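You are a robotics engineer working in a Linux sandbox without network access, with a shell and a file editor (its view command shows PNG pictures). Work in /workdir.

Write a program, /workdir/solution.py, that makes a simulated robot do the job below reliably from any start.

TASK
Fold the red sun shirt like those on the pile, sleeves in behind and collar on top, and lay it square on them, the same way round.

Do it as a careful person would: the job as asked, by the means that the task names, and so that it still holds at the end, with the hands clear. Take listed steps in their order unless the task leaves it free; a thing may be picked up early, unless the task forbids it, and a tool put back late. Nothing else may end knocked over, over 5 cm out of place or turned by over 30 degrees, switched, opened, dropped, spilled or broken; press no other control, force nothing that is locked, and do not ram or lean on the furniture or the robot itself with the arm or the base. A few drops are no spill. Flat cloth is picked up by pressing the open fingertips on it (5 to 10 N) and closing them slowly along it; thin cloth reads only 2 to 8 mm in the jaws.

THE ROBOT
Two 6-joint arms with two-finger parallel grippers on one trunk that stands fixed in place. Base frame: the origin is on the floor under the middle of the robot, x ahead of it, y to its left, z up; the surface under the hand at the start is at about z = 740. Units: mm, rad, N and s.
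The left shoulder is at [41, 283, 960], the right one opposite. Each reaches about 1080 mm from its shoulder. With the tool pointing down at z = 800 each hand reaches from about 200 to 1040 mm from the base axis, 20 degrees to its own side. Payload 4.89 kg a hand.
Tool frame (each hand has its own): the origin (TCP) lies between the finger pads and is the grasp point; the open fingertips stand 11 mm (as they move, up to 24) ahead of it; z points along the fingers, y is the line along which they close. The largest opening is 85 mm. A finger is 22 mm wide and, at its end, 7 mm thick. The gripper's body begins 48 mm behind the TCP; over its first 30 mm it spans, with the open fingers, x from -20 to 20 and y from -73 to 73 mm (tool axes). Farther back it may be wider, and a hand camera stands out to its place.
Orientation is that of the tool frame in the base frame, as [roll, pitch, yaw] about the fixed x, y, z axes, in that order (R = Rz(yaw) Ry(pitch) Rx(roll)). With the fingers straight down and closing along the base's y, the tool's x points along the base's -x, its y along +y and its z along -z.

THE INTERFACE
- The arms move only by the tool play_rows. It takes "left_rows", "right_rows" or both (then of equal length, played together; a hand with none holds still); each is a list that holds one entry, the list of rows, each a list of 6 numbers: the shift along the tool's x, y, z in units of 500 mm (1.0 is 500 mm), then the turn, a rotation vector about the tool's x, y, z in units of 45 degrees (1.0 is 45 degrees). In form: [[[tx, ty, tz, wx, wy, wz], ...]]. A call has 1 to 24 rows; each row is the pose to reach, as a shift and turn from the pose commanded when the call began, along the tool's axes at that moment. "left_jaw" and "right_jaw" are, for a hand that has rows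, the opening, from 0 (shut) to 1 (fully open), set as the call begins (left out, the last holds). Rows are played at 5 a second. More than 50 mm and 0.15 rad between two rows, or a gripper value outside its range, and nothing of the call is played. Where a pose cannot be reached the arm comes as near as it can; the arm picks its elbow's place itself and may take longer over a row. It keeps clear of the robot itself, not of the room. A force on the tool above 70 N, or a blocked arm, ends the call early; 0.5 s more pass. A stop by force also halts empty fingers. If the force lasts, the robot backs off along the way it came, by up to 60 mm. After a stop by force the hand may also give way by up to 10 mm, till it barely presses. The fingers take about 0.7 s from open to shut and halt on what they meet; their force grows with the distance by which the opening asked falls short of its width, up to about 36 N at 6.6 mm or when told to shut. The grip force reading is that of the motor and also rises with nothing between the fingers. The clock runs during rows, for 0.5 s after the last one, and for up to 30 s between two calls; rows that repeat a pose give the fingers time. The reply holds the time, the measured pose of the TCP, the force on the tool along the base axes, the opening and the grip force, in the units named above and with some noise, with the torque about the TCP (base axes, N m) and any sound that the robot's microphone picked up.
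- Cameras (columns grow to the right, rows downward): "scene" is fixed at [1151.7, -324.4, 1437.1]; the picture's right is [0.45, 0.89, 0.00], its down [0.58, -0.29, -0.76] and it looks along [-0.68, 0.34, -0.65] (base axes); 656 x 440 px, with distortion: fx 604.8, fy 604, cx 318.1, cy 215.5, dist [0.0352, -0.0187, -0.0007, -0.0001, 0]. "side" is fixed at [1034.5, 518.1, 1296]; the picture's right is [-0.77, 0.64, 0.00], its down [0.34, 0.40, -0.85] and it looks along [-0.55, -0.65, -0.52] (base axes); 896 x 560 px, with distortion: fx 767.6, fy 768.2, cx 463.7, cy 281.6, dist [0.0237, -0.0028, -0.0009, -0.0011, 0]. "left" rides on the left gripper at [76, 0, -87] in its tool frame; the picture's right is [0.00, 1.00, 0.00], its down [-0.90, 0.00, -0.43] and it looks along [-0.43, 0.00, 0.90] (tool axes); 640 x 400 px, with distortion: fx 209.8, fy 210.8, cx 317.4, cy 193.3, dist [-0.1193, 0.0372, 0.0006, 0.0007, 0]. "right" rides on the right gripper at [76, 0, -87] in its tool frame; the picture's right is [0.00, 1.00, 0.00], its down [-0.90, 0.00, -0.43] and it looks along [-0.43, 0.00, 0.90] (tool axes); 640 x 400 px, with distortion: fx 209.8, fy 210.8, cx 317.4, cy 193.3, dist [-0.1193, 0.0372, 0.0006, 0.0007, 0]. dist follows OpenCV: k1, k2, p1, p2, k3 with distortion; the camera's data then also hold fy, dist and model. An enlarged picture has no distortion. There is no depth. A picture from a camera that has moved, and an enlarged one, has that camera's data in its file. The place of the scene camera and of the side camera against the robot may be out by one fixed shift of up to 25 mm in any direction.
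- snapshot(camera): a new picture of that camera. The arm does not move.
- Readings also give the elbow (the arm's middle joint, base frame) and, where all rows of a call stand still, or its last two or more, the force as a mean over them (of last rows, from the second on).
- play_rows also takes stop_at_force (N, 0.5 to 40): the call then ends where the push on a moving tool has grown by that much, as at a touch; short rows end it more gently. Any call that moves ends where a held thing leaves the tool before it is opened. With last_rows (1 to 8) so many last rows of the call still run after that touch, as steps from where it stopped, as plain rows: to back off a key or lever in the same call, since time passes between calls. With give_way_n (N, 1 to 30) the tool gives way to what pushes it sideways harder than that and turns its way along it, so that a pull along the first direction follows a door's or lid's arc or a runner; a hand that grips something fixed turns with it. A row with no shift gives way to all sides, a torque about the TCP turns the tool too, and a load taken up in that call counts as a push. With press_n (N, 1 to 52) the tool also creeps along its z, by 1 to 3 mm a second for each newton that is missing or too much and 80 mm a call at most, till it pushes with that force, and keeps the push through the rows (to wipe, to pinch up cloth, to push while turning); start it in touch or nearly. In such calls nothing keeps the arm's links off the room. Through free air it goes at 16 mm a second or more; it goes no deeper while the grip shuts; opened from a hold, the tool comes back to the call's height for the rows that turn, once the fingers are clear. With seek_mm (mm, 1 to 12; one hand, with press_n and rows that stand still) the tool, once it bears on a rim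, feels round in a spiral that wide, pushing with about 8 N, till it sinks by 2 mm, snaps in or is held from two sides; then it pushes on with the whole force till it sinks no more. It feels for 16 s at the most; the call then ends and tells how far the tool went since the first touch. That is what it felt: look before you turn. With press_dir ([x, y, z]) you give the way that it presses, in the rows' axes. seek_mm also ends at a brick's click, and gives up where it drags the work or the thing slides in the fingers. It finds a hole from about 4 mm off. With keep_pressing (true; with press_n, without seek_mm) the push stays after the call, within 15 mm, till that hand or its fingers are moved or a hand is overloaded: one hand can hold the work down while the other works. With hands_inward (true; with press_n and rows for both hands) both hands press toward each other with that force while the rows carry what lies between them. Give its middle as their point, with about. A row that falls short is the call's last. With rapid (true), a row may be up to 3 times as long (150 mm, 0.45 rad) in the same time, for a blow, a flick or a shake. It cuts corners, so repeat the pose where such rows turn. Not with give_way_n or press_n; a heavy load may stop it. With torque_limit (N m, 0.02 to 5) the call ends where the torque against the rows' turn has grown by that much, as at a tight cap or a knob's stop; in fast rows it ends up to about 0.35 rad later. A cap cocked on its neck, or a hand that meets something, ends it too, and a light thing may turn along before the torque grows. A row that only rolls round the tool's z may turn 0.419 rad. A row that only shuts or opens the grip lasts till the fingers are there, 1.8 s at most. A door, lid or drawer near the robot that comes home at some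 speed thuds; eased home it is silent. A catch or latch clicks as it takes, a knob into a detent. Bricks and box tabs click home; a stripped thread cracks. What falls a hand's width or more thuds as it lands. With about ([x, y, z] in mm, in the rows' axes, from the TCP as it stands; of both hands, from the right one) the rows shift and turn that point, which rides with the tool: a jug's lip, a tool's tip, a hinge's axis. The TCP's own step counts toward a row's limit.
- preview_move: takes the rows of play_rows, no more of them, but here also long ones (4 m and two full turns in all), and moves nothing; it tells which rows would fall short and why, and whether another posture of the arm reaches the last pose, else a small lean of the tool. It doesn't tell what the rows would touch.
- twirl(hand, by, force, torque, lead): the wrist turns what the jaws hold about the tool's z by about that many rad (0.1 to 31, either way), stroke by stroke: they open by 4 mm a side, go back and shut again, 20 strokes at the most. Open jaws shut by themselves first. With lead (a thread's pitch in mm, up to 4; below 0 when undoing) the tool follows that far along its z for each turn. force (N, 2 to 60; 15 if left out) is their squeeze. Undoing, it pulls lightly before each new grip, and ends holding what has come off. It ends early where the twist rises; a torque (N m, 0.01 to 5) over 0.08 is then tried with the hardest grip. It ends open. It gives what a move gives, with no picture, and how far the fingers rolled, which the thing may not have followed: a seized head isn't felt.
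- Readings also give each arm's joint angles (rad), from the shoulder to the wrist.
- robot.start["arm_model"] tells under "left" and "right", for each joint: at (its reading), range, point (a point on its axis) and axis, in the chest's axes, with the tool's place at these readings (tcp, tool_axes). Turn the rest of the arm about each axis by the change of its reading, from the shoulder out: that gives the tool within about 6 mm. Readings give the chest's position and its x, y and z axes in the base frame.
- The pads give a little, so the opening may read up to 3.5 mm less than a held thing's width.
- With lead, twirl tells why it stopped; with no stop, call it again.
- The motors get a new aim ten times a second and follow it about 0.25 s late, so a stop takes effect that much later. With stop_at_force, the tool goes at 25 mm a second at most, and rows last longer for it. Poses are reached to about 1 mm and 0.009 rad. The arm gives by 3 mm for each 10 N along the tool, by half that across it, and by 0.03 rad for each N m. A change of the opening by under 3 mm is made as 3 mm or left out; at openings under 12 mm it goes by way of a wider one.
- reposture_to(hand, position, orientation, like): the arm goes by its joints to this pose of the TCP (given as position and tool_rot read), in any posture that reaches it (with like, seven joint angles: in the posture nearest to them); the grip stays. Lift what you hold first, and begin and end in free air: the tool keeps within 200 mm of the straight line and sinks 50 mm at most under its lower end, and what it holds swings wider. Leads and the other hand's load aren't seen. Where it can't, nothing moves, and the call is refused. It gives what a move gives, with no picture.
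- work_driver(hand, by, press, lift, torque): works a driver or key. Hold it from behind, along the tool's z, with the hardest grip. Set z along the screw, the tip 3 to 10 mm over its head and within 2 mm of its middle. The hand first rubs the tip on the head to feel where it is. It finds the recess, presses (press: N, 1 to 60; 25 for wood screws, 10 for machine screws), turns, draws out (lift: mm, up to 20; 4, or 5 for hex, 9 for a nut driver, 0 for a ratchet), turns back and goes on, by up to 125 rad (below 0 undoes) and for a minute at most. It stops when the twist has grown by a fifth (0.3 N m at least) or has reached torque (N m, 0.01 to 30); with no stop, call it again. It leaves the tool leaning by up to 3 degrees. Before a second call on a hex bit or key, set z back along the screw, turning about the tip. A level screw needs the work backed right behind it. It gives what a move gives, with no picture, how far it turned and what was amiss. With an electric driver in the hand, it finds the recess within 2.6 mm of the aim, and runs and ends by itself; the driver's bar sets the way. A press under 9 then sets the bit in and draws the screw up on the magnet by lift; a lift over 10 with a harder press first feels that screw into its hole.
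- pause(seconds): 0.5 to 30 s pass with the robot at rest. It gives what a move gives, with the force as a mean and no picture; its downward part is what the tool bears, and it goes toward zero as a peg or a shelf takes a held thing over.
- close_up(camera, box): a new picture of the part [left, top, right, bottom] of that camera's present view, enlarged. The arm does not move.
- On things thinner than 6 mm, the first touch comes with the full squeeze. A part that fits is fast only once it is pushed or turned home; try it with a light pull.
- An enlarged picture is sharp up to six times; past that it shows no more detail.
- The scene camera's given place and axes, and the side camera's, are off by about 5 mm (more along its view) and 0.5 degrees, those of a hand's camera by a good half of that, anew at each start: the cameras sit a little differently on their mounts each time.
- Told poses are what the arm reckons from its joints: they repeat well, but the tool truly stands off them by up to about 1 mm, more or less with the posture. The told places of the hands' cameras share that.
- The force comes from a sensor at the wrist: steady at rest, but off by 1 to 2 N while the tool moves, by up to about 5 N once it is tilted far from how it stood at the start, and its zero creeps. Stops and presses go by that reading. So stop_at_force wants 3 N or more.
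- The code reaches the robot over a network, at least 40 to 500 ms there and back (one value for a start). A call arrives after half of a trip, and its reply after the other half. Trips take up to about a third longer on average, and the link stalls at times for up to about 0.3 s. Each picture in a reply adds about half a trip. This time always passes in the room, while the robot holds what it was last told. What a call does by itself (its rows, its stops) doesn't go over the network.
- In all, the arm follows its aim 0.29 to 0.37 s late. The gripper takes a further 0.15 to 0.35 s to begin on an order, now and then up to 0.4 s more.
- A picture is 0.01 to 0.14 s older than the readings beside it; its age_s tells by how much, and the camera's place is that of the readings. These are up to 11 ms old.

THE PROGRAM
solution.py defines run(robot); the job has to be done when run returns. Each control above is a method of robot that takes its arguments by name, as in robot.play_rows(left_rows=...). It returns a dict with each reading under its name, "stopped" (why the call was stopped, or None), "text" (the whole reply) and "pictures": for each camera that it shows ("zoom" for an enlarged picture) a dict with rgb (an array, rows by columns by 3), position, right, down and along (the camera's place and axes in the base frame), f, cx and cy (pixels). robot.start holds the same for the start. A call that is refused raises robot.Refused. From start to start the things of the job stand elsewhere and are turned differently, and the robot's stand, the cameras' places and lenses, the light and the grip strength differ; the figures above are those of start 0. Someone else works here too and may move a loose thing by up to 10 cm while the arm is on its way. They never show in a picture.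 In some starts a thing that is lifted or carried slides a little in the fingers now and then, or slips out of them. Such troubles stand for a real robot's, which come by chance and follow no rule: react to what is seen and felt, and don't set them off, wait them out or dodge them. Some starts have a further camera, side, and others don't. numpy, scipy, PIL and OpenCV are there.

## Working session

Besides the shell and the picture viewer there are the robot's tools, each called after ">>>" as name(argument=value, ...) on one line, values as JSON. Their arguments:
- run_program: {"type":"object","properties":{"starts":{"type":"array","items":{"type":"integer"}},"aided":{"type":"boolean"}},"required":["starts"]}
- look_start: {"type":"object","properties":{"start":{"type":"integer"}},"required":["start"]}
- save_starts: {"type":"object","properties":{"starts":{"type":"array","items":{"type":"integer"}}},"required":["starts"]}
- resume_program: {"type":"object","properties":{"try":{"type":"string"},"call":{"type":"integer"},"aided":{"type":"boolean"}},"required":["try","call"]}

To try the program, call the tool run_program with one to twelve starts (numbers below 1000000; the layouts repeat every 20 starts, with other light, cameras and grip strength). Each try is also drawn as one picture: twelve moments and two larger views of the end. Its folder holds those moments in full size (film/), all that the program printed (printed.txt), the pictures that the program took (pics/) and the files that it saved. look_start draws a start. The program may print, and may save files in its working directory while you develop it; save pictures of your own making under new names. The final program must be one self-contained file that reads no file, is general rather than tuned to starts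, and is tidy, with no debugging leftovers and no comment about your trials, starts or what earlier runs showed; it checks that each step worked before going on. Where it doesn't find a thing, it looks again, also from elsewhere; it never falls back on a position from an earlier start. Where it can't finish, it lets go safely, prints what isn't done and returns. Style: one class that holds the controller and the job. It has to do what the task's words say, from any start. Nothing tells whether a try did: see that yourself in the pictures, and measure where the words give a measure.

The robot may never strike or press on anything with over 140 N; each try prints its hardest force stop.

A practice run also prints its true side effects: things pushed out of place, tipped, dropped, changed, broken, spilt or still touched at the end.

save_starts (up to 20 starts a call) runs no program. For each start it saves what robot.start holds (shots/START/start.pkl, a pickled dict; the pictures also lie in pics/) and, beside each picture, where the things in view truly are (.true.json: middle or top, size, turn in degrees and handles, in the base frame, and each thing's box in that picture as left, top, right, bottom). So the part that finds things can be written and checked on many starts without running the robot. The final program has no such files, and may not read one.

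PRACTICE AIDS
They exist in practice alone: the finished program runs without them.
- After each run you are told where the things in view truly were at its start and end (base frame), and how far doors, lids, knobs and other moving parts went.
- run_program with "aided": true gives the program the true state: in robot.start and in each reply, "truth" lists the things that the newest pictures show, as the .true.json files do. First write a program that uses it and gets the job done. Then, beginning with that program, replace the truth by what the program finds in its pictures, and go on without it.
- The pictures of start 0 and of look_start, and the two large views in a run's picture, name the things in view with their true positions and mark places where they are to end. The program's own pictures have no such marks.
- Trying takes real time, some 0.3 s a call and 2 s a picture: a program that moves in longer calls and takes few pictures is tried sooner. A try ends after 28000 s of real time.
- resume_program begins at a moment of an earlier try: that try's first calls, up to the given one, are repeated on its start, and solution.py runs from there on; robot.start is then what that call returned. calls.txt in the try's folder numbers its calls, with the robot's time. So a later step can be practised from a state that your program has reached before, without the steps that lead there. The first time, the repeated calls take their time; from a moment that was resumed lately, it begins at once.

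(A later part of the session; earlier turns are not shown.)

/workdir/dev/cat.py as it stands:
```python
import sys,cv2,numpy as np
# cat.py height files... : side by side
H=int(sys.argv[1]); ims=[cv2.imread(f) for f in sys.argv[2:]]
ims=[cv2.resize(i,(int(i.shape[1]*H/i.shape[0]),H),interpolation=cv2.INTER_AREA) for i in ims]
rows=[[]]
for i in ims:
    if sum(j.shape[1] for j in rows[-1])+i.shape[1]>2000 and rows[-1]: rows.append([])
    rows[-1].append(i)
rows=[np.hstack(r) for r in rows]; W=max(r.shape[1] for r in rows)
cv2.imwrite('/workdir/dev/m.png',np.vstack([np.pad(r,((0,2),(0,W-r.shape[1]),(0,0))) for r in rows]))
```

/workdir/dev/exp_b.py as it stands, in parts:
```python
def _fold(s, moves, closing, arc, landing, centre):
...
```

>>> run_program(starts=[5,10,13,7,14,6])

```text
start 5: the program ran to its end; ended at 572 s after 251 calls; force stops 0; side effects: none; picture: runs/036_start5/film.png
truly, at the start (base frame, mm): red sun shirt middle [822.0, 9.0, 766.0], its own corners (two of the hem, then the upper outer ends) [[840.0, 1.0, 741.0], [806.0, 60.0, 741.0], [784.0, 96.0, 745.0], [888.0, -64.0, 741.0]], the middle of its top edge [822.0, 124.0, 741.0], 24% lying open; folded sun shirt middle [857.0, -288.0, 771.0], turned -102.0 degrees; folded sun shirt middle [865.0, -301.0, 750.0], turned -105.0 degrees
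truly, at the end (base frame, mm): red sun shirt middle [852.0, -283.0, 795.0], its own corners (two of the hem, then the upper outer ends) [[971.0, -241.0, 791.0], [944.0, -327.0, 784.0], [892.0, -344.0, 806.0], [890.0, -304.0, 788.0]], the middle of its top edge [951.0, -293.0, 794.0], 28% lying open; folded sun shirt middle [860.0, -287.0, 771.0], turned -100.0 degrees; folded sun shirt middle [862.0, -300.0, 750.0], turned -103.0 degrees

start 10: the program ran to its end; ended at 315 s after 140 calls; force stops 0; side effects: none; picture: runs/036_start10/film.png
truly, at the start (base frame, mm): red sun shirt middle [822.0, 9.0, 766.0], its own corners (two of the hem, then the upper outer ends) [[840.0, 1.0, 741.0], [806.0, 60.0, 741.0], [784.0, 96.0, 745.0], [888.0, -64.0, 741.0]], the middle of its top edge [822.0, 124.0, 741.0], 24% lying open; folded sun shirt middle [907.0, -271.0, 771.0], turned -97.0 degrees; folded sun shirt middle [916.0, -287.0, 750.0], turned -100.0 degrees
truly, at the end (base frame, mm): red sun shirt middle [929.0, -266.0, 795.0], its own corners (two of the hem, then the upper outer ends) [[987.0, -187.0, 742.0], [1009.0, -367.0, 787.0], [976.0, -280.0, 797.0], [999.0, -242.0, 784.0]], the middle of its top edge [1022.0, -306.0, 784.0], 31% lying open; folded sun shirt middle [915.0, -266.0, 771.0], turned -95.0 degrees; folded sun shirt middle [916.0, -279.0, 750.0], turned -98.0 degrees

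start 13: the program ran to its end; ended at 387 s after 166 calls; force stops 0; side effects: none; picture: runs/036_start13/film.png
truly, at the start (base frame, mm): red sun shirt middle [822.0, 9.0, 766.0], its own corners (two of the hem, then the upper outer ends) [[840.0, 1.0, 741.0], [806.0, 60.0, 741.0], [784.0, 96.0, 745.0], [888.0, -64.0, 741.0]], the middle of its top edge [822.0, 124.0, 741.0], 24% lying open
truly, at the end (base frame, mm): red sun shirt middle [907.0, -234.0, 799.0], its own corners (two of the hem, then the upper outer ends) [[987.0, -121.0, 783.0], [1004.0, -247.0, 795.0], [967.0, -205.0, 798.0], [941.0, -256.0, 800.0]], the middle of its top edge [998.0, -204.0, 784.0], 27% lying open; folded sun shirt middle [906.0, -232.0, 771.0], turned -73.0 degrees; folded sun shirt middle [919.0, -232.0, 750.0], turned -75.0 degrees

start 7: the program ran to its end; ended at 404 s after 181 calls; force stops 0; side effects: none; picture: runs/036_start7/film.png
truly, at the start (base frame, mm): red sun shirt middle [822.0, 9.0, 766.0], its own corners (two of the hem, then the upper outer ends) [[840.0, 1.0, 741.0], [806.0, 60.0, 741.0], [784.0, 96.0, 745.0], [888.0, -64.0, 741.0]], the middle of its top edge [822.0, 124.0, 741.0], 24% lying open; folded sun shirt middle [822.0, -335.0, 771.0], turned -102.0 degrees; folded sun shirt middle [830.0, -348.0, 750.0], turned -105.0 degrees
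truly, at the end (base frame, mm): red sun shirt middle [826.0, -338.0, 801.0], its own corners (two of the hem, then the upper outer ends) [[949.0, -307.0, 785.0], [893.0, -389.0, 789.0], [865.0, -370.0, 807.0], [832.0, -370.0, 809.0]], the middle of its top edge [913.0, -360.0, 787.0], 25% lying open; folded sun shirt middle [828.0, -331.0, 771.0], turned -101.0 degrees; folded sun shirt middle [829.0, -344.0, 750.0], turned -103.0 degrees

start 14: the program ran to its end; ended at 639 s after 250 calls; force stops 0; side effects: none; picture: runs/036_start14/film.png
truly, at the start (base frame, mm): red sun shirt middle [822.0, 9.0, 766.0], its own corners (two of the hem, then the upper outer ends) [[840.0, 1.0, 741.0], [806.0, 60.0, 741.0], [784.0, 96.0, 745.0], [888.0, -64.0, 741.0]], the middle of its top edge [822.0, 124.0, 741.0], 24% lying open; folded sun shirt middle [804.0, -246.0, 771.0], turned -78.0 degrees; folded sun shirt middle [818.0, -245.0, 750.0], turned -80.0 degrees
truly, at the end (base frame, mm): red sun shirt middle [778.0, -246.0, 797.0], its own corners (two of the hem, then the upper outer ends) [[881.0, -177.0, 792.0], [880.0, -245.0, 787.0], [804.0, -228.0, 804.0], [814.0, -228.0, 791.0]], the middle of its top edge [876.0, -233.0, 805.0], 25% lying open; folded sun shirt middle [804.0, -246.0, 771.0], turned -78.0 degrees; folded sun shirt middle [818.0, -245.0, 750.0], turned -80.0 degrees

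start 6: the program ran to its end; ended at 409 s after 158 calls; force stops 0; side effects: shirt is still touched; picture: runs/036_start6/film.png
truly, at the start (base frame, mm): red sun shirt middle [822.0, 9.0, 766.0], its own corners (two of the hem, then the upper outer ends) [[840.0, 1.0, 741.0], [806.0, 60.0, 741.0], [784.0, 96.0, 745.0], [888.0, -64.0, 741.0]], the middle of its top edge [822.0, 124.0, 741.0], 24% lying open; folded sun shirt middle [859.0, -299.0, 771.0], turned -83.0 degrees; folded sun shirt middle [873.0, -301.0, 750.0], turned -86.0 degrees
truly, at the end (base frame, mm): red sun shirt middle [897.0, -288.0, 951.0], its own corners (two of the hem, then the upper outer ends) [[887.0, -237.0, 827.0], [899.0, -339.0, 828.0], [904.0, -272.0, 920.0], [895.0, -234.0, 901.0]], the middle of its top edge [923.0, -296.0, 856.0], 10% lying open; folded sun shirt middle [859.0, -299.0, 771.0], turned -83.0 degrees; folded sun shirt middle [873.0, -301.0, 750.0], turned -86.0 degrees
```

```bash
cd /workdir/runs; cat > ../dev/lg.sh <<'E'
r=$1; shift
for k in "$@"; do echo "=== $k"; grep -E "^LOOK.*flat|^made|TROUBLE|^packet|^offset|^overhang|cuff_in True|Error|lay_by_hem \[.*True|Not done|clear_pile" /workdir/runs/${r}_start$k/log.txt | sed -E 's/ sleeves.*\)\]//' | cut -c1-170; done
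E
bash ../dev/lg.sh 036 5 10 13 7 14 6; tail -30 036_start6/log.txt | cut -c1-220
```

```text
=== 5
LOOK 1 call 13 t 14.7 None / flat -3.76 [800, 141] 65 
LOOK 2 call 24 t 42.9 strip /letters flat -4.32 [839, 415] 109 
LOOK 3 call 39 t 81.2 pair /letters flat -5.00 [633, 399] 65 hem 0.04 -32
LOOK 4 call 50 t 105.3 strip sun/ flat -5.00 [765, 480] 83 
LOOK 5 call 65 t 141.2 pair sun/ flat -5.00 [651, 374] 68 hem 0.08 -14
LOOK 6 call 80 t 175.7 pair / flat -0.64 [743, 283] 106 hem 1.00 1
LOOK 7 call 96 t 217.1 hem / flat 0.71 [851, 343] 91 hem 0.99 -93
LOOK 8 call 111 t 254.2 pair / flat -0.23 [737, 331] 98 hem 1.00 4
LOOK 9 call 127 t 294.9 hem / flat 0.52 [853, 337] 89 hem 0.99 -93
LOOK 10 call 142 t 342.5 pair / flat -0.04 [731, 256] 104 hem 1.00 8
LOOK 11 call 158 t 382.5 hem / flat 0.84 [845, 343] 91 hem 1.00 -93
made 1 [106, 104, 102, 102, 101, 99, 100, 98, 97, 97, 95, 96, 96, 94, 94, 93, 91, 88]
made -1 [86, 86, 86, 86, 85, 83, 83, 84, 82, 81, 81, 79, 78, 78, 78, 77, 75, 74]
packet 232 200 [748. 143.] 95.6 0.88
packet 232 200 [748. 142.] 95.5 0.88
offset [-8.  4.] 0.3
overhang [12. 12.] [  5.  -4.   3. -10.]
overhang [13. 12.] [  5.  -4.   3. -10.]
=== 10
LOOK 1 call 13 t 15.9 None / flat -3.80 [795, 137] 65 
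LOOK 2 call 24 t 42.2 strip / flat -4.76 [840, 415] 106 
LOOK 3 call 39 t 85.0 pair sun/ flat -0.93 [718, 410] 105 hem 0.98 1
LOOK 4 call 55 t 126.9 hem / flat 0.86 [884, 335] 83 hem 0.78 -99
made 1 [91, 91, 92, 92, 92, 93, 90, 90, 88, 87, 85, 82, 81, 80, 80, 80, 78, 74]
made -1 [86, 84, 84, 86, 86, 85, 85, 85, 85, 83, 82, 82, 81, 81, 79, 79, 78, 78]
packet 232 185 [743. 122.] 91.2 0.92
packet 232 185 [744. 122.] 91.3 0.92
offset [ 6. -8.] -3.5
overhang [32. 35.] [ 4.  2.  4. -7.]
TROUBLE cloth sticks out over the pile
Not done: the shirt does not lie neatly folded on the pile, because cloth sticks out over the pile.
TROUBLE cloth sticks out over the pile
=== 13
LOOK 1 call 13 t 15.3 None / flat -3.77 [802, 134] 65 
LOOK 2 call 24 t 41.6 strip sun/letters flat -5.00 [774, 480] 80 
LOOK 3 call 39 t 77.1 pair sun/ flat -1.23 [728, 454] 103 hem 0.95 -4
LOOK 4 call 55 t 121.2 hem / flat 0.71 [888, 363] 86 hem 0.99 -96
LOOK 5 call 70 t 162.7 pair / flat -0.17 [756, 447] 103 hem 0.98 4
LOOK 6 call 94 t 222.3 hem / flat 0.91 [850, 355] 90 hem 1.00 -93
made 1 [95, 95, 94, 91, 92, 89, 88, 87, 85, 86, 85, 84, 81, 78, 76, 75, 73, 71]
made -1 [88, 90, 90, 90, 89, 89, 89, 90, 90, 90, 90, 91, 91, 91, 90, 89, 89, 87]
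packet 227 186 [755. 158.] 94.3 0.93
packet 227 186 [755. 158.] 94.1 0.92
offset [ 7. -8.] -0.4
overhang [ 3. 14.] [ 2. -4.  2. -2.]
=== 7
LOOK 1 call 13 t 15.9 None / flat -3.80 [797, 138] 65 
LOOK 2 call 28 t 51.9 strip sun/letters flat -5.00 [763, 486] 80 
LOOK 3 call 43 t 87.7 pair /letters flat -5.00 [629, 340] 68 hem 0.07 -39
LOOK 4 call 54 t 118.4 strip / flat -4.83 [789, 436] 70 
LOOK 5 call 69 t 151.3 pair sun/ flat -5.00 [632, 355] 67 hem 0.06 -22
LOOK 6 call 84 t 191.0 pair / flat -0.29 [752, 241] 102 hem 0.99 1
LOOK 7 call 100 t 237.1 hem / flat 0.77 [873, 344] 88 hem 1.00 -94
made 1 [85, 88, 89, 87, 87, 86, 86, 85, 85, 84, 83, 83, 81, 82, 82, 80, 81, 79]
made -1 [81, 81, 81, 81, 82, 82, 82, 84, 82, 84, 84, 84, 86, 86, 86, 87, 85, 85]
packet 234 176 [749. 139.] 92.9 0.93
packet 233 176 [749. 139.] 92.7 0.93
offset [-2.  1.] 18.2
TROUBLE it does not lie square on the pile
Not done: the shirt does not lie neatly folded on the pile, because it does not lie square on the pile.
TROUBLE it does not lie square on the pile
=== 14
LOOK 1 call 13 t 16.0 None / flat -3.72 [797, 140] 65 
LOOK 2 call 24 t 43.4 strip / flat -5.00 [771, 513] 77 
LOOK 3 call 39 t 83.0 pair sun/ flat -0.95 [727, 383] 104 hem 0.06 -60
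LOOK 4 call 54 t 121.7 pair sun/ flat -0.89 [721, 434] 104 hem 0.99 3
LOOK 5 call 70 t 168.2 hem / flat 0.85 [882, 353] 84 hem 1.00 -96
made 1 [96, 98, 99, 100, 99, 97, 96, 94, 91, 91, 88, 85, 81, 77, 74, 71, 69, 67]
made -1 [82, 84, 85, 85, 86, 86, 87, 90, 91, 90, 89, 89, 88, 88, 87, 85, 84, 84]
packet 242 192 [732. 158.] 86.7 0.86
TROUBLE the packet is not the shape of the pile
LOOK 9 call 114 t 283.0 None / flat -2.33 [756, 358] 66 
LOOK 10 call 125 t 314.6 strip sun/letters flat -4.84 [874, 508] 98 
LOOK 11 call 140 t 352.8 pair sun/letters flat -4.22 [690, 366] 83 hem 0.29 -3
LOOK 12 call 151 t 384.2 strip sun/letters flat -4.84 [863, 464] 94 
LOOK 13 call 166 t 422.1 pair sun/ flat -0.99 [721, 425] 103 hem 0.98 -7
LOOK 14 call 182 t 469.9 hem / flat 0.86 [869, 355] 86 hem 1.00 -94
made 1 [91, 93, 93, 94, 94, 94, 93, 93, 91, 90, 88, 86, 85, 83, 84, 84, 84, 82]
made -1 [83, 83, 83, 84, 82, 81, 80, 80, 80, 81, 79, 80, 78, 77, 77, 76, 76, 74]
packet 239 182 [750. 164.] 92.5 0.91
packet 239 181 [750. 163.] 92.3 0.91
offset [-23.   4.] -4.9
TROUBLE it does not lie square on the pile
Not done: the shirt does not lie neatly folded on the pile, because it does not lie square on the pile.
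TROUBLE it does not lie square on the pile
=== 6
LOOK 1 call 13 t 19.9 None / flat -3.75 [800, 137] 65 
LOOK 2 call 24 t 48.3 strip / flat -5.00 [761, 471] 82 
LOOK 3 call 39 t 87.7 pair sun/ flat -1.37 [724, 364] 104 hem 0.02 -57
LOOK 4 call 54 t 125.2 pair / flat -0.66 [729, 350] 106 hem 1.00 3
LOOK 5 call 70 t 169.8 hem / flat 0.59 [883, 341] 86 hem 0.99 -96
LOOK 6 call 85 t 213.8 pair / flat 0.00 [758, 330] 95 hem 0.98 -4
LOOK 7 call 101 t 259.0 hem / flat 0.87 [881, 349] 85 hem 0.97 -94
made 1 [84, 86, 88, 89, 90, 89, 90, 89, 87, 87, 84, 84, 83, 82, 82, 81, 82, 81]
made -1 [84, 86, 86, 85, 85, 83, 83, 85, 85, 85, 85, 85, 85, 85, 84, 81, 79, 78]
packet 228 182 [752. 155.] 87.7 0.92
packet 228 182 [751. 155.] 87.6 0.92
  File "solution.py", line 1430, in run
    job.run()
    ~~~~~~~^^
  File "solution.py", line 1251, in run
    self.work()
    ~~~~~~~~~^^
  File "solution.py", line 1242, in work
    self.stack(self.fold_hem(self.fold_sides(self.spread())))
    ~~~~~~~~~~^^^^^^^^^^^^^^^^^^^^^^^^^^^^^^^^^^^^^^^^^^^^^^^
  File "solution.py", line 1402, in call
    r = getattr(Job, name)(s, *a, **k)
  File "solution.py", line 1213, in stack
    self.drape(holds, Frame(packet.origin, facing))
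    ~~~~~~~~~~^^^^^^^^^^^^^^^^^^^^^^^^^^^^^^^^^^^^^
  File "solution.py", line 1186, in drape
    self.carry(HANDS, approach + stops[:1], step=32)
    ~~~~~~~~~~^^^^^^^^^^^^^^^^^^^^^^^^^^^^^^^^^^^^^^
  File "solution.py", line 1386, in carry
    s.shot('hang', (s.pose['right'][0] + s.pose['left'][0]) / 2 - [0, 0, 130], 170, s.cam)
    ~~~~~~^^^^^^^^^^^^^^^^^^^^^^^^^^^^^^^^^^^^^^^^^^^^^^^^^^^^^^^^^^^^^^^^^^^^^^^^^^^^^^^^
  File "solution.py", line 1379, in shot
    z = s.robot.close_up(camera=cam, box=box)['pictures']['zoom']
        ~~~~~~~~~~~~~~~~^^^^^^^^^^^^^^^^^^^^^
           ~~~~~~~~~~~~^^
Refused: the box must be [left, top, right, bottom]
```

```bash
cd /workdir/dev; R=../runs/036_start; python3 cat.py 330 ${R}5/s0*_{hang,over}.png ${R}10/s0*_{hang,over}.png ${R}13/s0*_{hang,over}.png ${R}7/s0*_{hang,over}.png ${R}14/s0*_{hang,over}.png
```

```text
[ WARN:0@0.056] global loadsave.cpp:275 findDecoder imread_('../runs/036_start7/s0*_over.png'): can't open/read file: check file path/integrity
[ WARN:0@0.064] global loadsave.cpp:275 findDecoder imread_('../runs/036_start14/s0*_over.png'): can't open/read file: check file path/integrity
Traceback (most recent call last):
  File "/workdir/dev/cat.py", line 4, in <module>
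    ims=[cv2.resize(i,(int(i.shape[1]*H/i.shape[0]),H),interpolation=cv2.INTER_AREA) for i in ims]
                           ^^^^^^^
AttributeError: 'NoneType' object has no attribute 'shape'
```

View /workdir/dev/m.png

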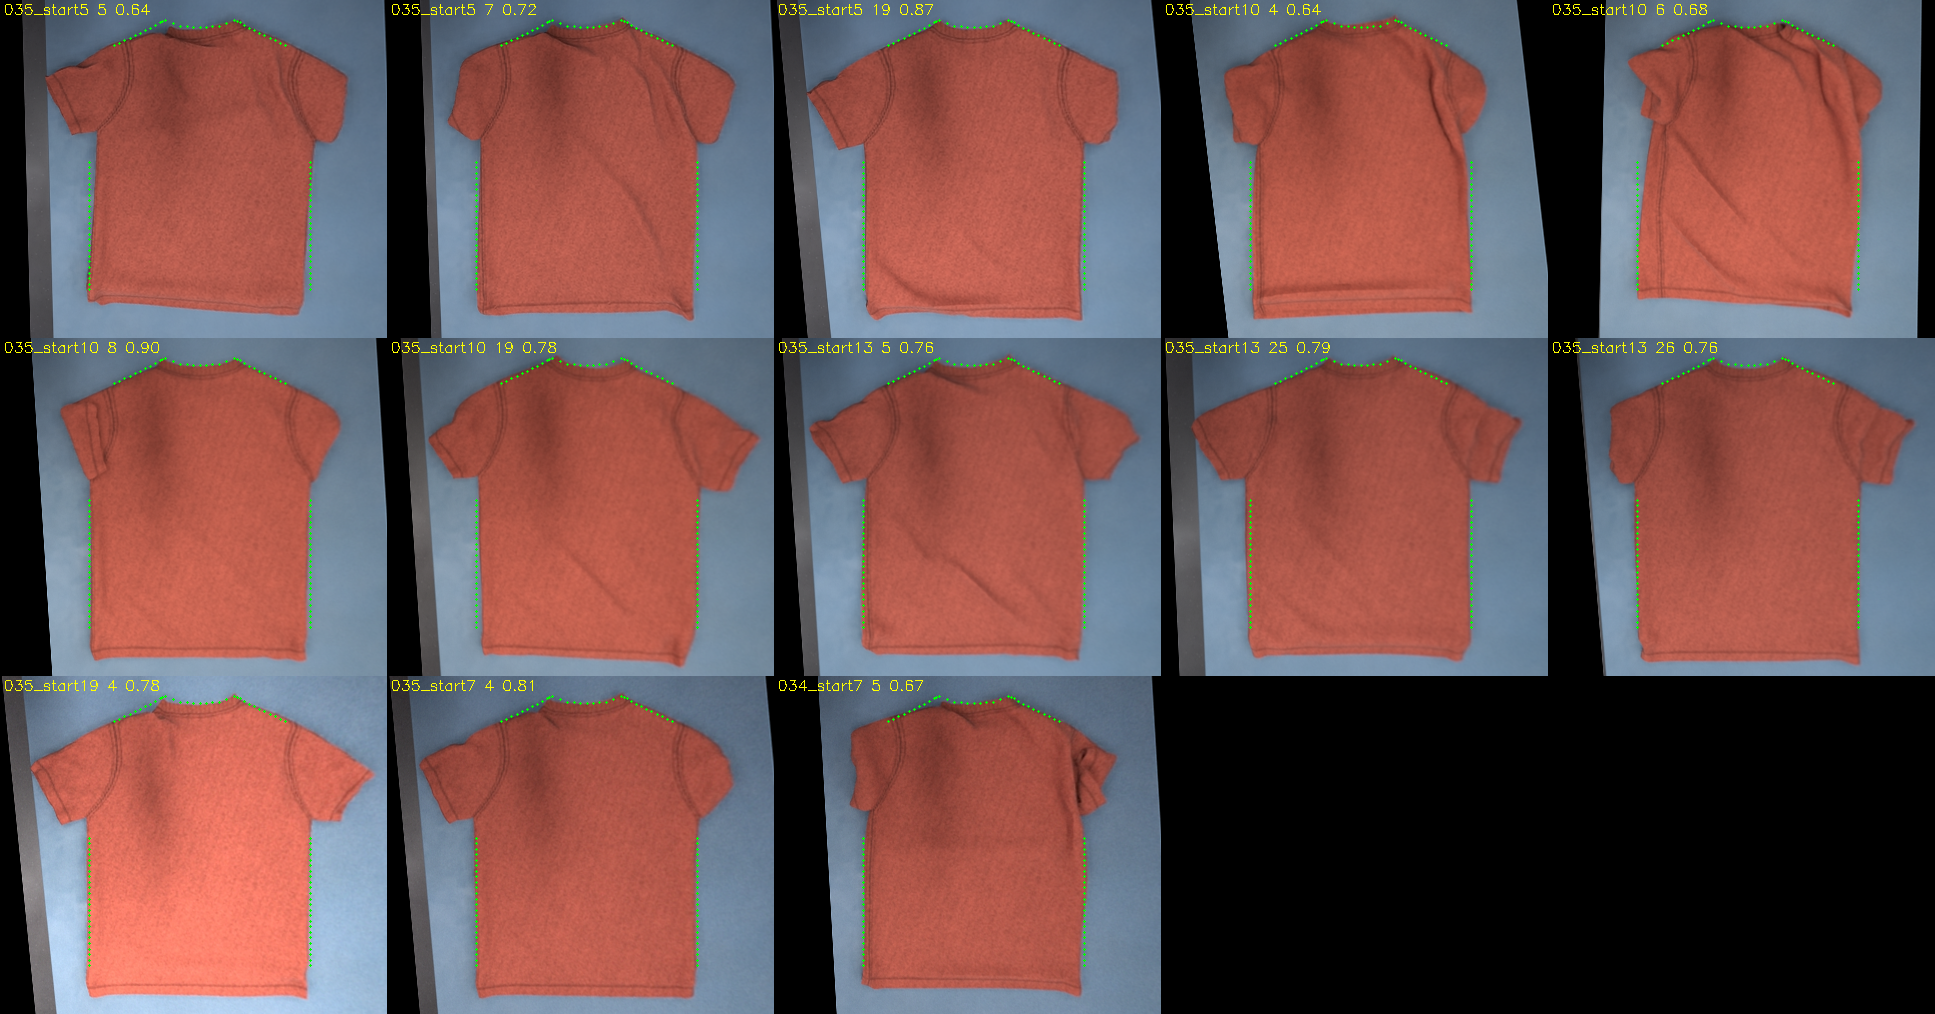

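```bash
cd /workdir/dev; R=../runs/036_start; python3 cat.py 330 $(ls ${R}{5,10,13,7,14}/s0*_{hang,over}.png 2>/dev/null) $(for k in 7 14; do ls ${R}$k/pics/*right.png | tail -2; done)
```

```text
(no output)
```

View /workdir/dev/m.png

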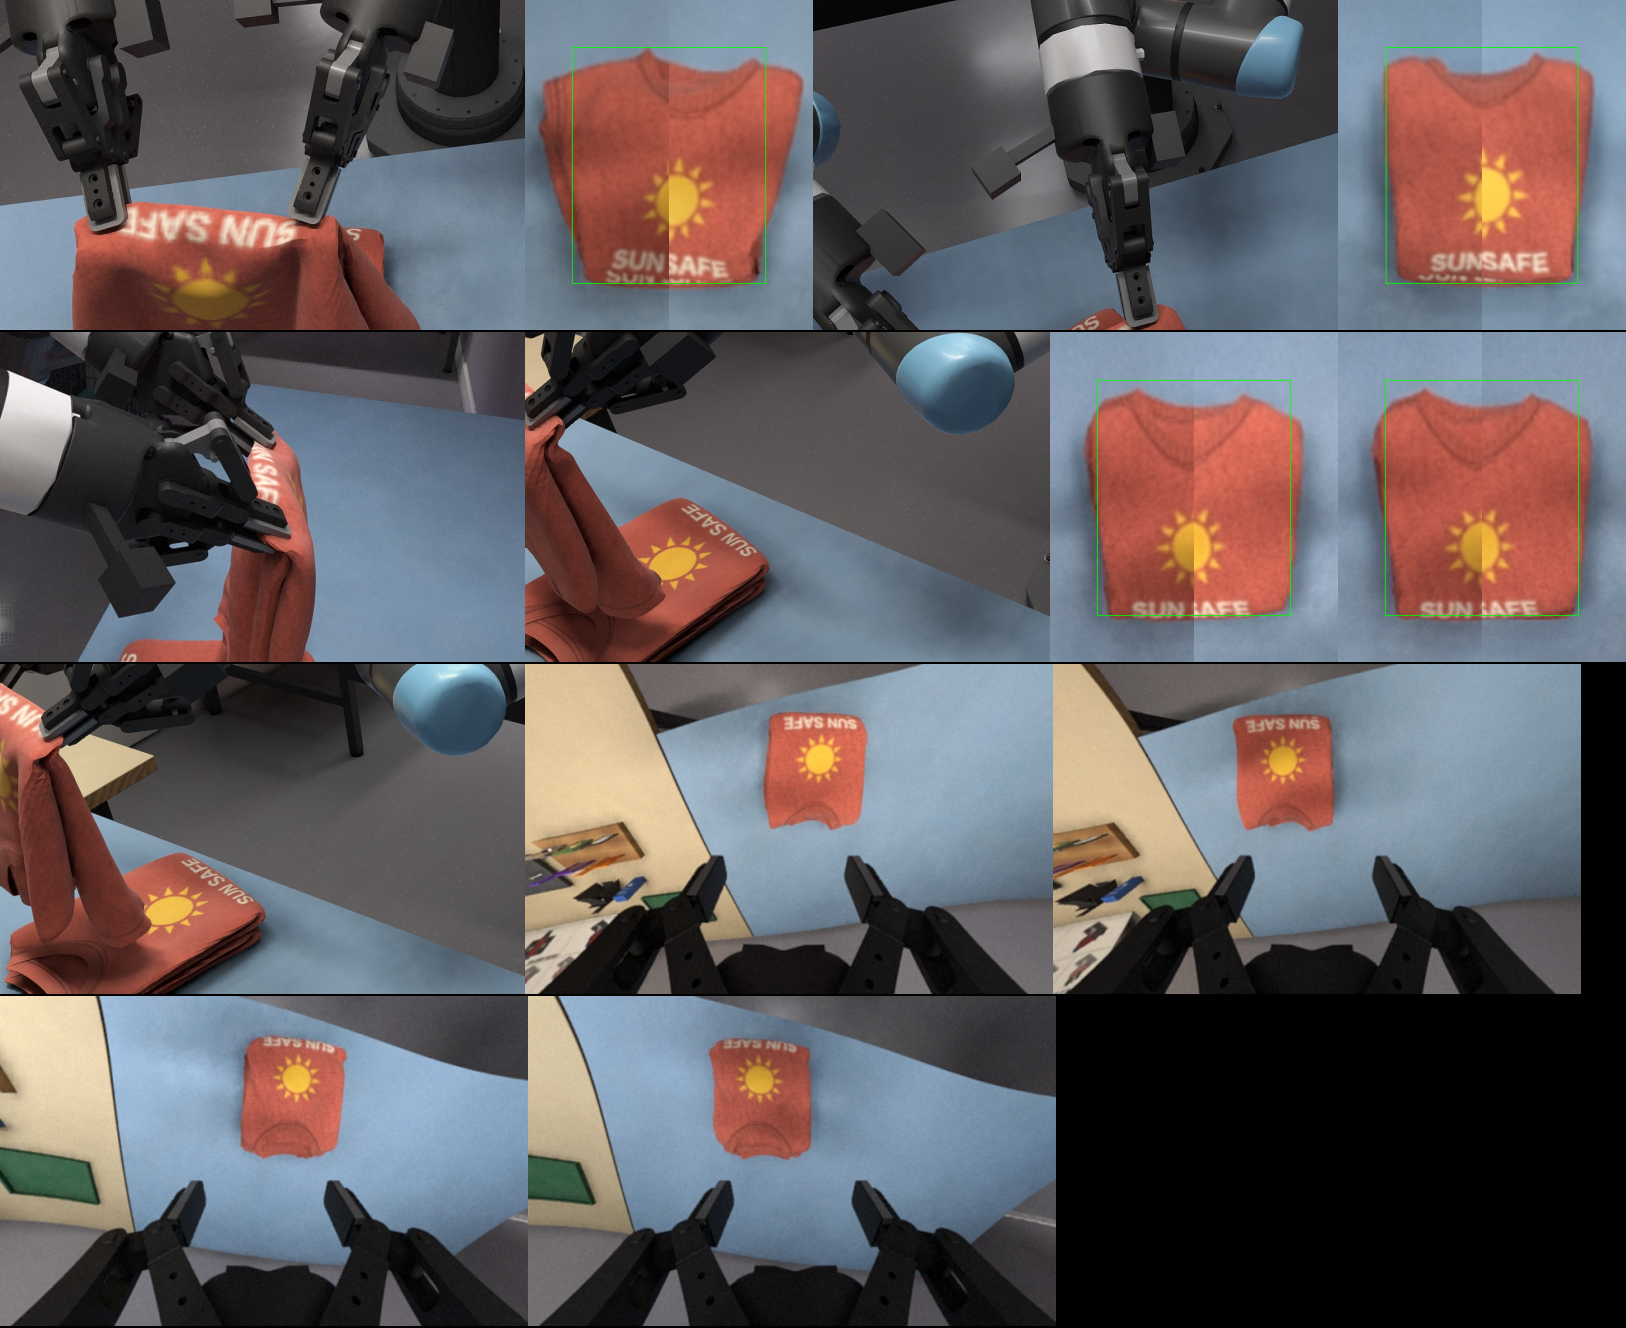

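```bash
cd /workdir/dev; R=../runs/036_start; ls ${R}10/film ${R}10/*.png; sed -n '/> fold_hem/,/^STACK.*call 13[0-9]/p' ${R}10/log.txt | cut -c1-200; python3 - <<'E'
import cv2,numpy as np,glob
ims=[]
for k in (10,5,13,7,14,6):
    fs=sorted(glob.glob('/workdir/runs/036_start%d/[0-9]*_fold.png'%k))[-1:]+sorted(glob.glob('/workdir/runs/036_start%d/[0-9]*_packet.png'%k))[-1:]
    ims.append(np.vstack([cv2.resize(cv2.imread(f)[190:390,120:480 if 'fold' in f else 480],None,fx=1.7,fy=1.7,interpolation=cv2.INTER_CUBIC) for f in fs]))
cv2.imwrite('m.png',np.vstack([np.hstack(ims[:3]),np.hstack(ims[3:])]))
E
```

```text
../runs/036_start10/01_None.png
../runs/036_start10/02_strip.png
../runs/036_start10/03_pair.png
../runs/036_start10/04_hem.png
../runs/036_start10/05_fold.png
../runs/036_start10/06_fold.png
../runs/036_start10/07_packet.png
../runs/036_start10/08_packet.png
../runs/036_start10/film.png
../runs/036_start10/s01_hang.png
../runs/036_start10/s02_over.png
../runs/036_start10/s03_end.png

../runs/036_start10/film:
00_0s.png
01_16s.png
02_33s.png
03_67s.png
04_89s.png
05_111s.png
06_134s.png
07_158s.png
08_186s.png
09_236s.png
10_283s.png
11_315s.png
  > fold_hem [[[737, 329], 89.8]]
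  > turn_over [[[[676, -84], [674, 328]], [[796, -88], [794, 331]]], 89.8, 0.6, 25]
    play 86 10  t 202.1 L [801, -91, 98] yaw-10 lean0 e6 w35.9 R [683, -84, 93] yaw10 lean40 e2 w35.9  real 2
    play 87 2  t 203.4 L [796, -89, 39] yaw-10 lean0 e1 w35.9 R [684, -83, 39] yaw10 lean40 e1 w35.9  real 1
    play 88 3 {'stop_at_force': 4} t 205.8 R [684, -83, 13] yaw10 lean40 e17 w35.9  real 6
    play 89 2 {'press_n': 6} t 208.1 R [684, -83, 13] yaw10 lean40 e0 w1.9  real 14
    play 90 3 {'stop_at_force': 4} t 210.8 L [797, -89, 3] yaw-10 lean0 e7 w35.9  real 20
    play 91 2 {'press_n': 6} t 213.0 L [797, -89, 4] yaw-10 lean0 e1 w3.7  real 17
    play 92 24  t 218.8 L [793, 331, 27] yaw-10 lean0 e5 w3.3 R [684, 329, 29] yaw10 lean40 e3 w1.9  real 38
    play 93 2  t 220.5 R [684, 329, 29] yaw10 lean40 e0 w35.9 L [793, 332, 27] yaw-10 lean0 e0 w36.3  real 39
    play 94 2  t 221.9 L [793, 331, 99] yaw-10 lean16 e0 w36.3 R [684, 329, 99] yaw10 lean29 e1 w35.9  real 22
  < fold_hem [[733, 140], 89.8]
  > stack [[[733, 140], 89.8]]
    play 95 18  t 226.5 L [656, 502, 357] yaw-0 lean0 e5 w36.3 R [733, 186, 271] yaw-90 lean15 e2 w84.7  real 7
packet 232 185 [743. 122.] 91.2 0.92
    play 97 14  t 230.9 R [912, -327, 271] yaw-7 lean5 e3 w84.7  real 3
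    play 99 4  t 233.0 R [928, -215, 271] yaw-7 lean10 e1 w84.7  real 2
STACK ([876, -266], -6.6, 32.0) call 100
    play 101 6  t 236.0 R [917, -271, 77] yaw-7 lean0 e1 w84.7  real 3
    play 102 4 {'stop_at_force': 4} t 239.2 R [917, -272, 29] yaw-7 lean0 e10 w84.7  real 4
    play 103 2 {'press_n': 8} t 240.5 R [917, -271, 25] yaw-7 lean0 e4 w85.1  real 3
    play 104 9 {'press_n': 8} t 243.3 R [845, -262, 24] yaw-7 lean0 e2 w85.8  real 6
    play 105 2  t 244.6 R [842, -262, 96] yaw-7 lean0 e6 w84.7  real 2
    play 106 6  t 246.8 R [855, -319, 271] yaw-7 lean0 e1 w84.7  real 2
    play 108 4  t 248.9 R [868, -209, 270] yaw-7 lean0 e1 w84.7  real 2
STACK ([806, -257], -6.2, 33.0) call 109
    play 110 15  t 253.5 L [660, 500, 360] yaw-0 lean0 e0 w36.3 R [745, 168, 269] yaw-89 lean15 e3 w84.7  real 4
packet 232 185 [744. 122.] 91.3 0.92
    play 112 15  t 258.2 L [807, 135, 98] yaw1 lean20 e5 w40.3 R [683, 133, 95] yaw1 lean15 e1 w40.0  real 4
    play 113 2  t 259.6 L [804, 137, 40] yaw1 lean20 e1 w40.3 R [683, 132, 40] yaw1 lean15 e1 w40.0  real 5
    play 114 3 {'stop_at_force': 4} t 262.0 L [805, 136, 10] yaw1 lean20 e14 w40.3  real 27
    play 115 2 {'press_n': 6} t 264.1 L [805, 136, 11] yaw1 lean20 e1 w1.5  real 32
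    play 116 3 {'stop_at_force': 4} t 266.6 R [682, 133, 11] yaw1 lean15 e16 w40.0  real 42
    play 117 2 {'press_n': 6} t 268.6 R [683, 133, 13] yaw1 lean15 e2 w4.1  real 31
    play 118 24  t 274.6 L [841, -47, 301] yaw41 lean38 e3 w1.5 R [761, -134, 299] yaw52 lean36 e3 w3.7  real 62
    play 119 8  t 277.3 L [881, -206, 299] yaw72 lean62 e2 w1.5 R [866, -326, 299] yaw92 lean61 e2 w3.7  real 24
    play 122 20  t 283.1 L [754, -193, 56] yaw73 lean57 e3 w1.5 R [738, -312, 57] yaw92 lean56 e1 w3.3  real 46
    play 123 2  t 285.0 L [754, -193, 56] yaw73 lean57 e1 w36.6 R [738, -312, 58] yaw92 lean56 e1 w36.3  real 19
    play 124 7  t 287.4 L [688, -183, 172] yaw78 lean36 e2 w36.3 R [676, -304, 173] yaw88 lean33 e1 w36.3  real 12
    play 125 16  t 291.7 L [655, 500, 357] yaw-0 lean0 e6 w36.3  real 4
    play 126 16  t 295.8 R [844, -317, 270] yaw-6 lean1 e0 w85.1  real 4
    play 128 4  t 298.0 R [857, -208, 270] yaw-6 lean0 e1 w85.1  real 2
STACK ([811, -266], -9.8, 57.5) call 129
offset [ 6. -8.] -3.5
    play 130 2  t 299.9 L [660, 500, 360] yaw0 lean0 e0 w36.6 R [840, -159, 269] yaw-6 lean0 e2 w85.1  real 1
    play 132 6  t 302.5 L [660, 500, 360] yaw-0 lean0 e0 w36.3 R [814, -361, 272] yaw-6 lean0 e3 w85.1  real 2
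overhang [32. 35.] [ 4.  2.  4. -7.]
TROUBLE cloth sticks out over the pile
Not done: the shirt does not lie neatly folded on the pile, because cloth sticks out over the pile.
TROUBLE cloth sticks out over the pile
  > push_pile_back []
    play 134 6  t 305.1 L [660, 500, 360] yaw0 lean0 e1 w36.3 R [684, -244, 121] yaw-6 lean35 e1 w85.1  real 2
    play 135 16  t 309.2 R [806, -257, 2] yaw-6 lean35 e1 w85.8  real 15
    play 136 1  t 310.3 R [764, -252, 8] yaw-6 lean35 e1 w85.1  real 5
    play 137 4  t 312.1 R [759, -252, 130] yaw-6 lean35 e1 w85.1  real 2
    play 138 6  t 314.2 L [660, 500, 360] yaw-0 lean0 e0 w85.1 R [760, -329, 250] yaw0 lean0 e1 w85.1  real 2
TRUTH None
OTHERS []
END t 314.2 edges 626.75 568.5
```

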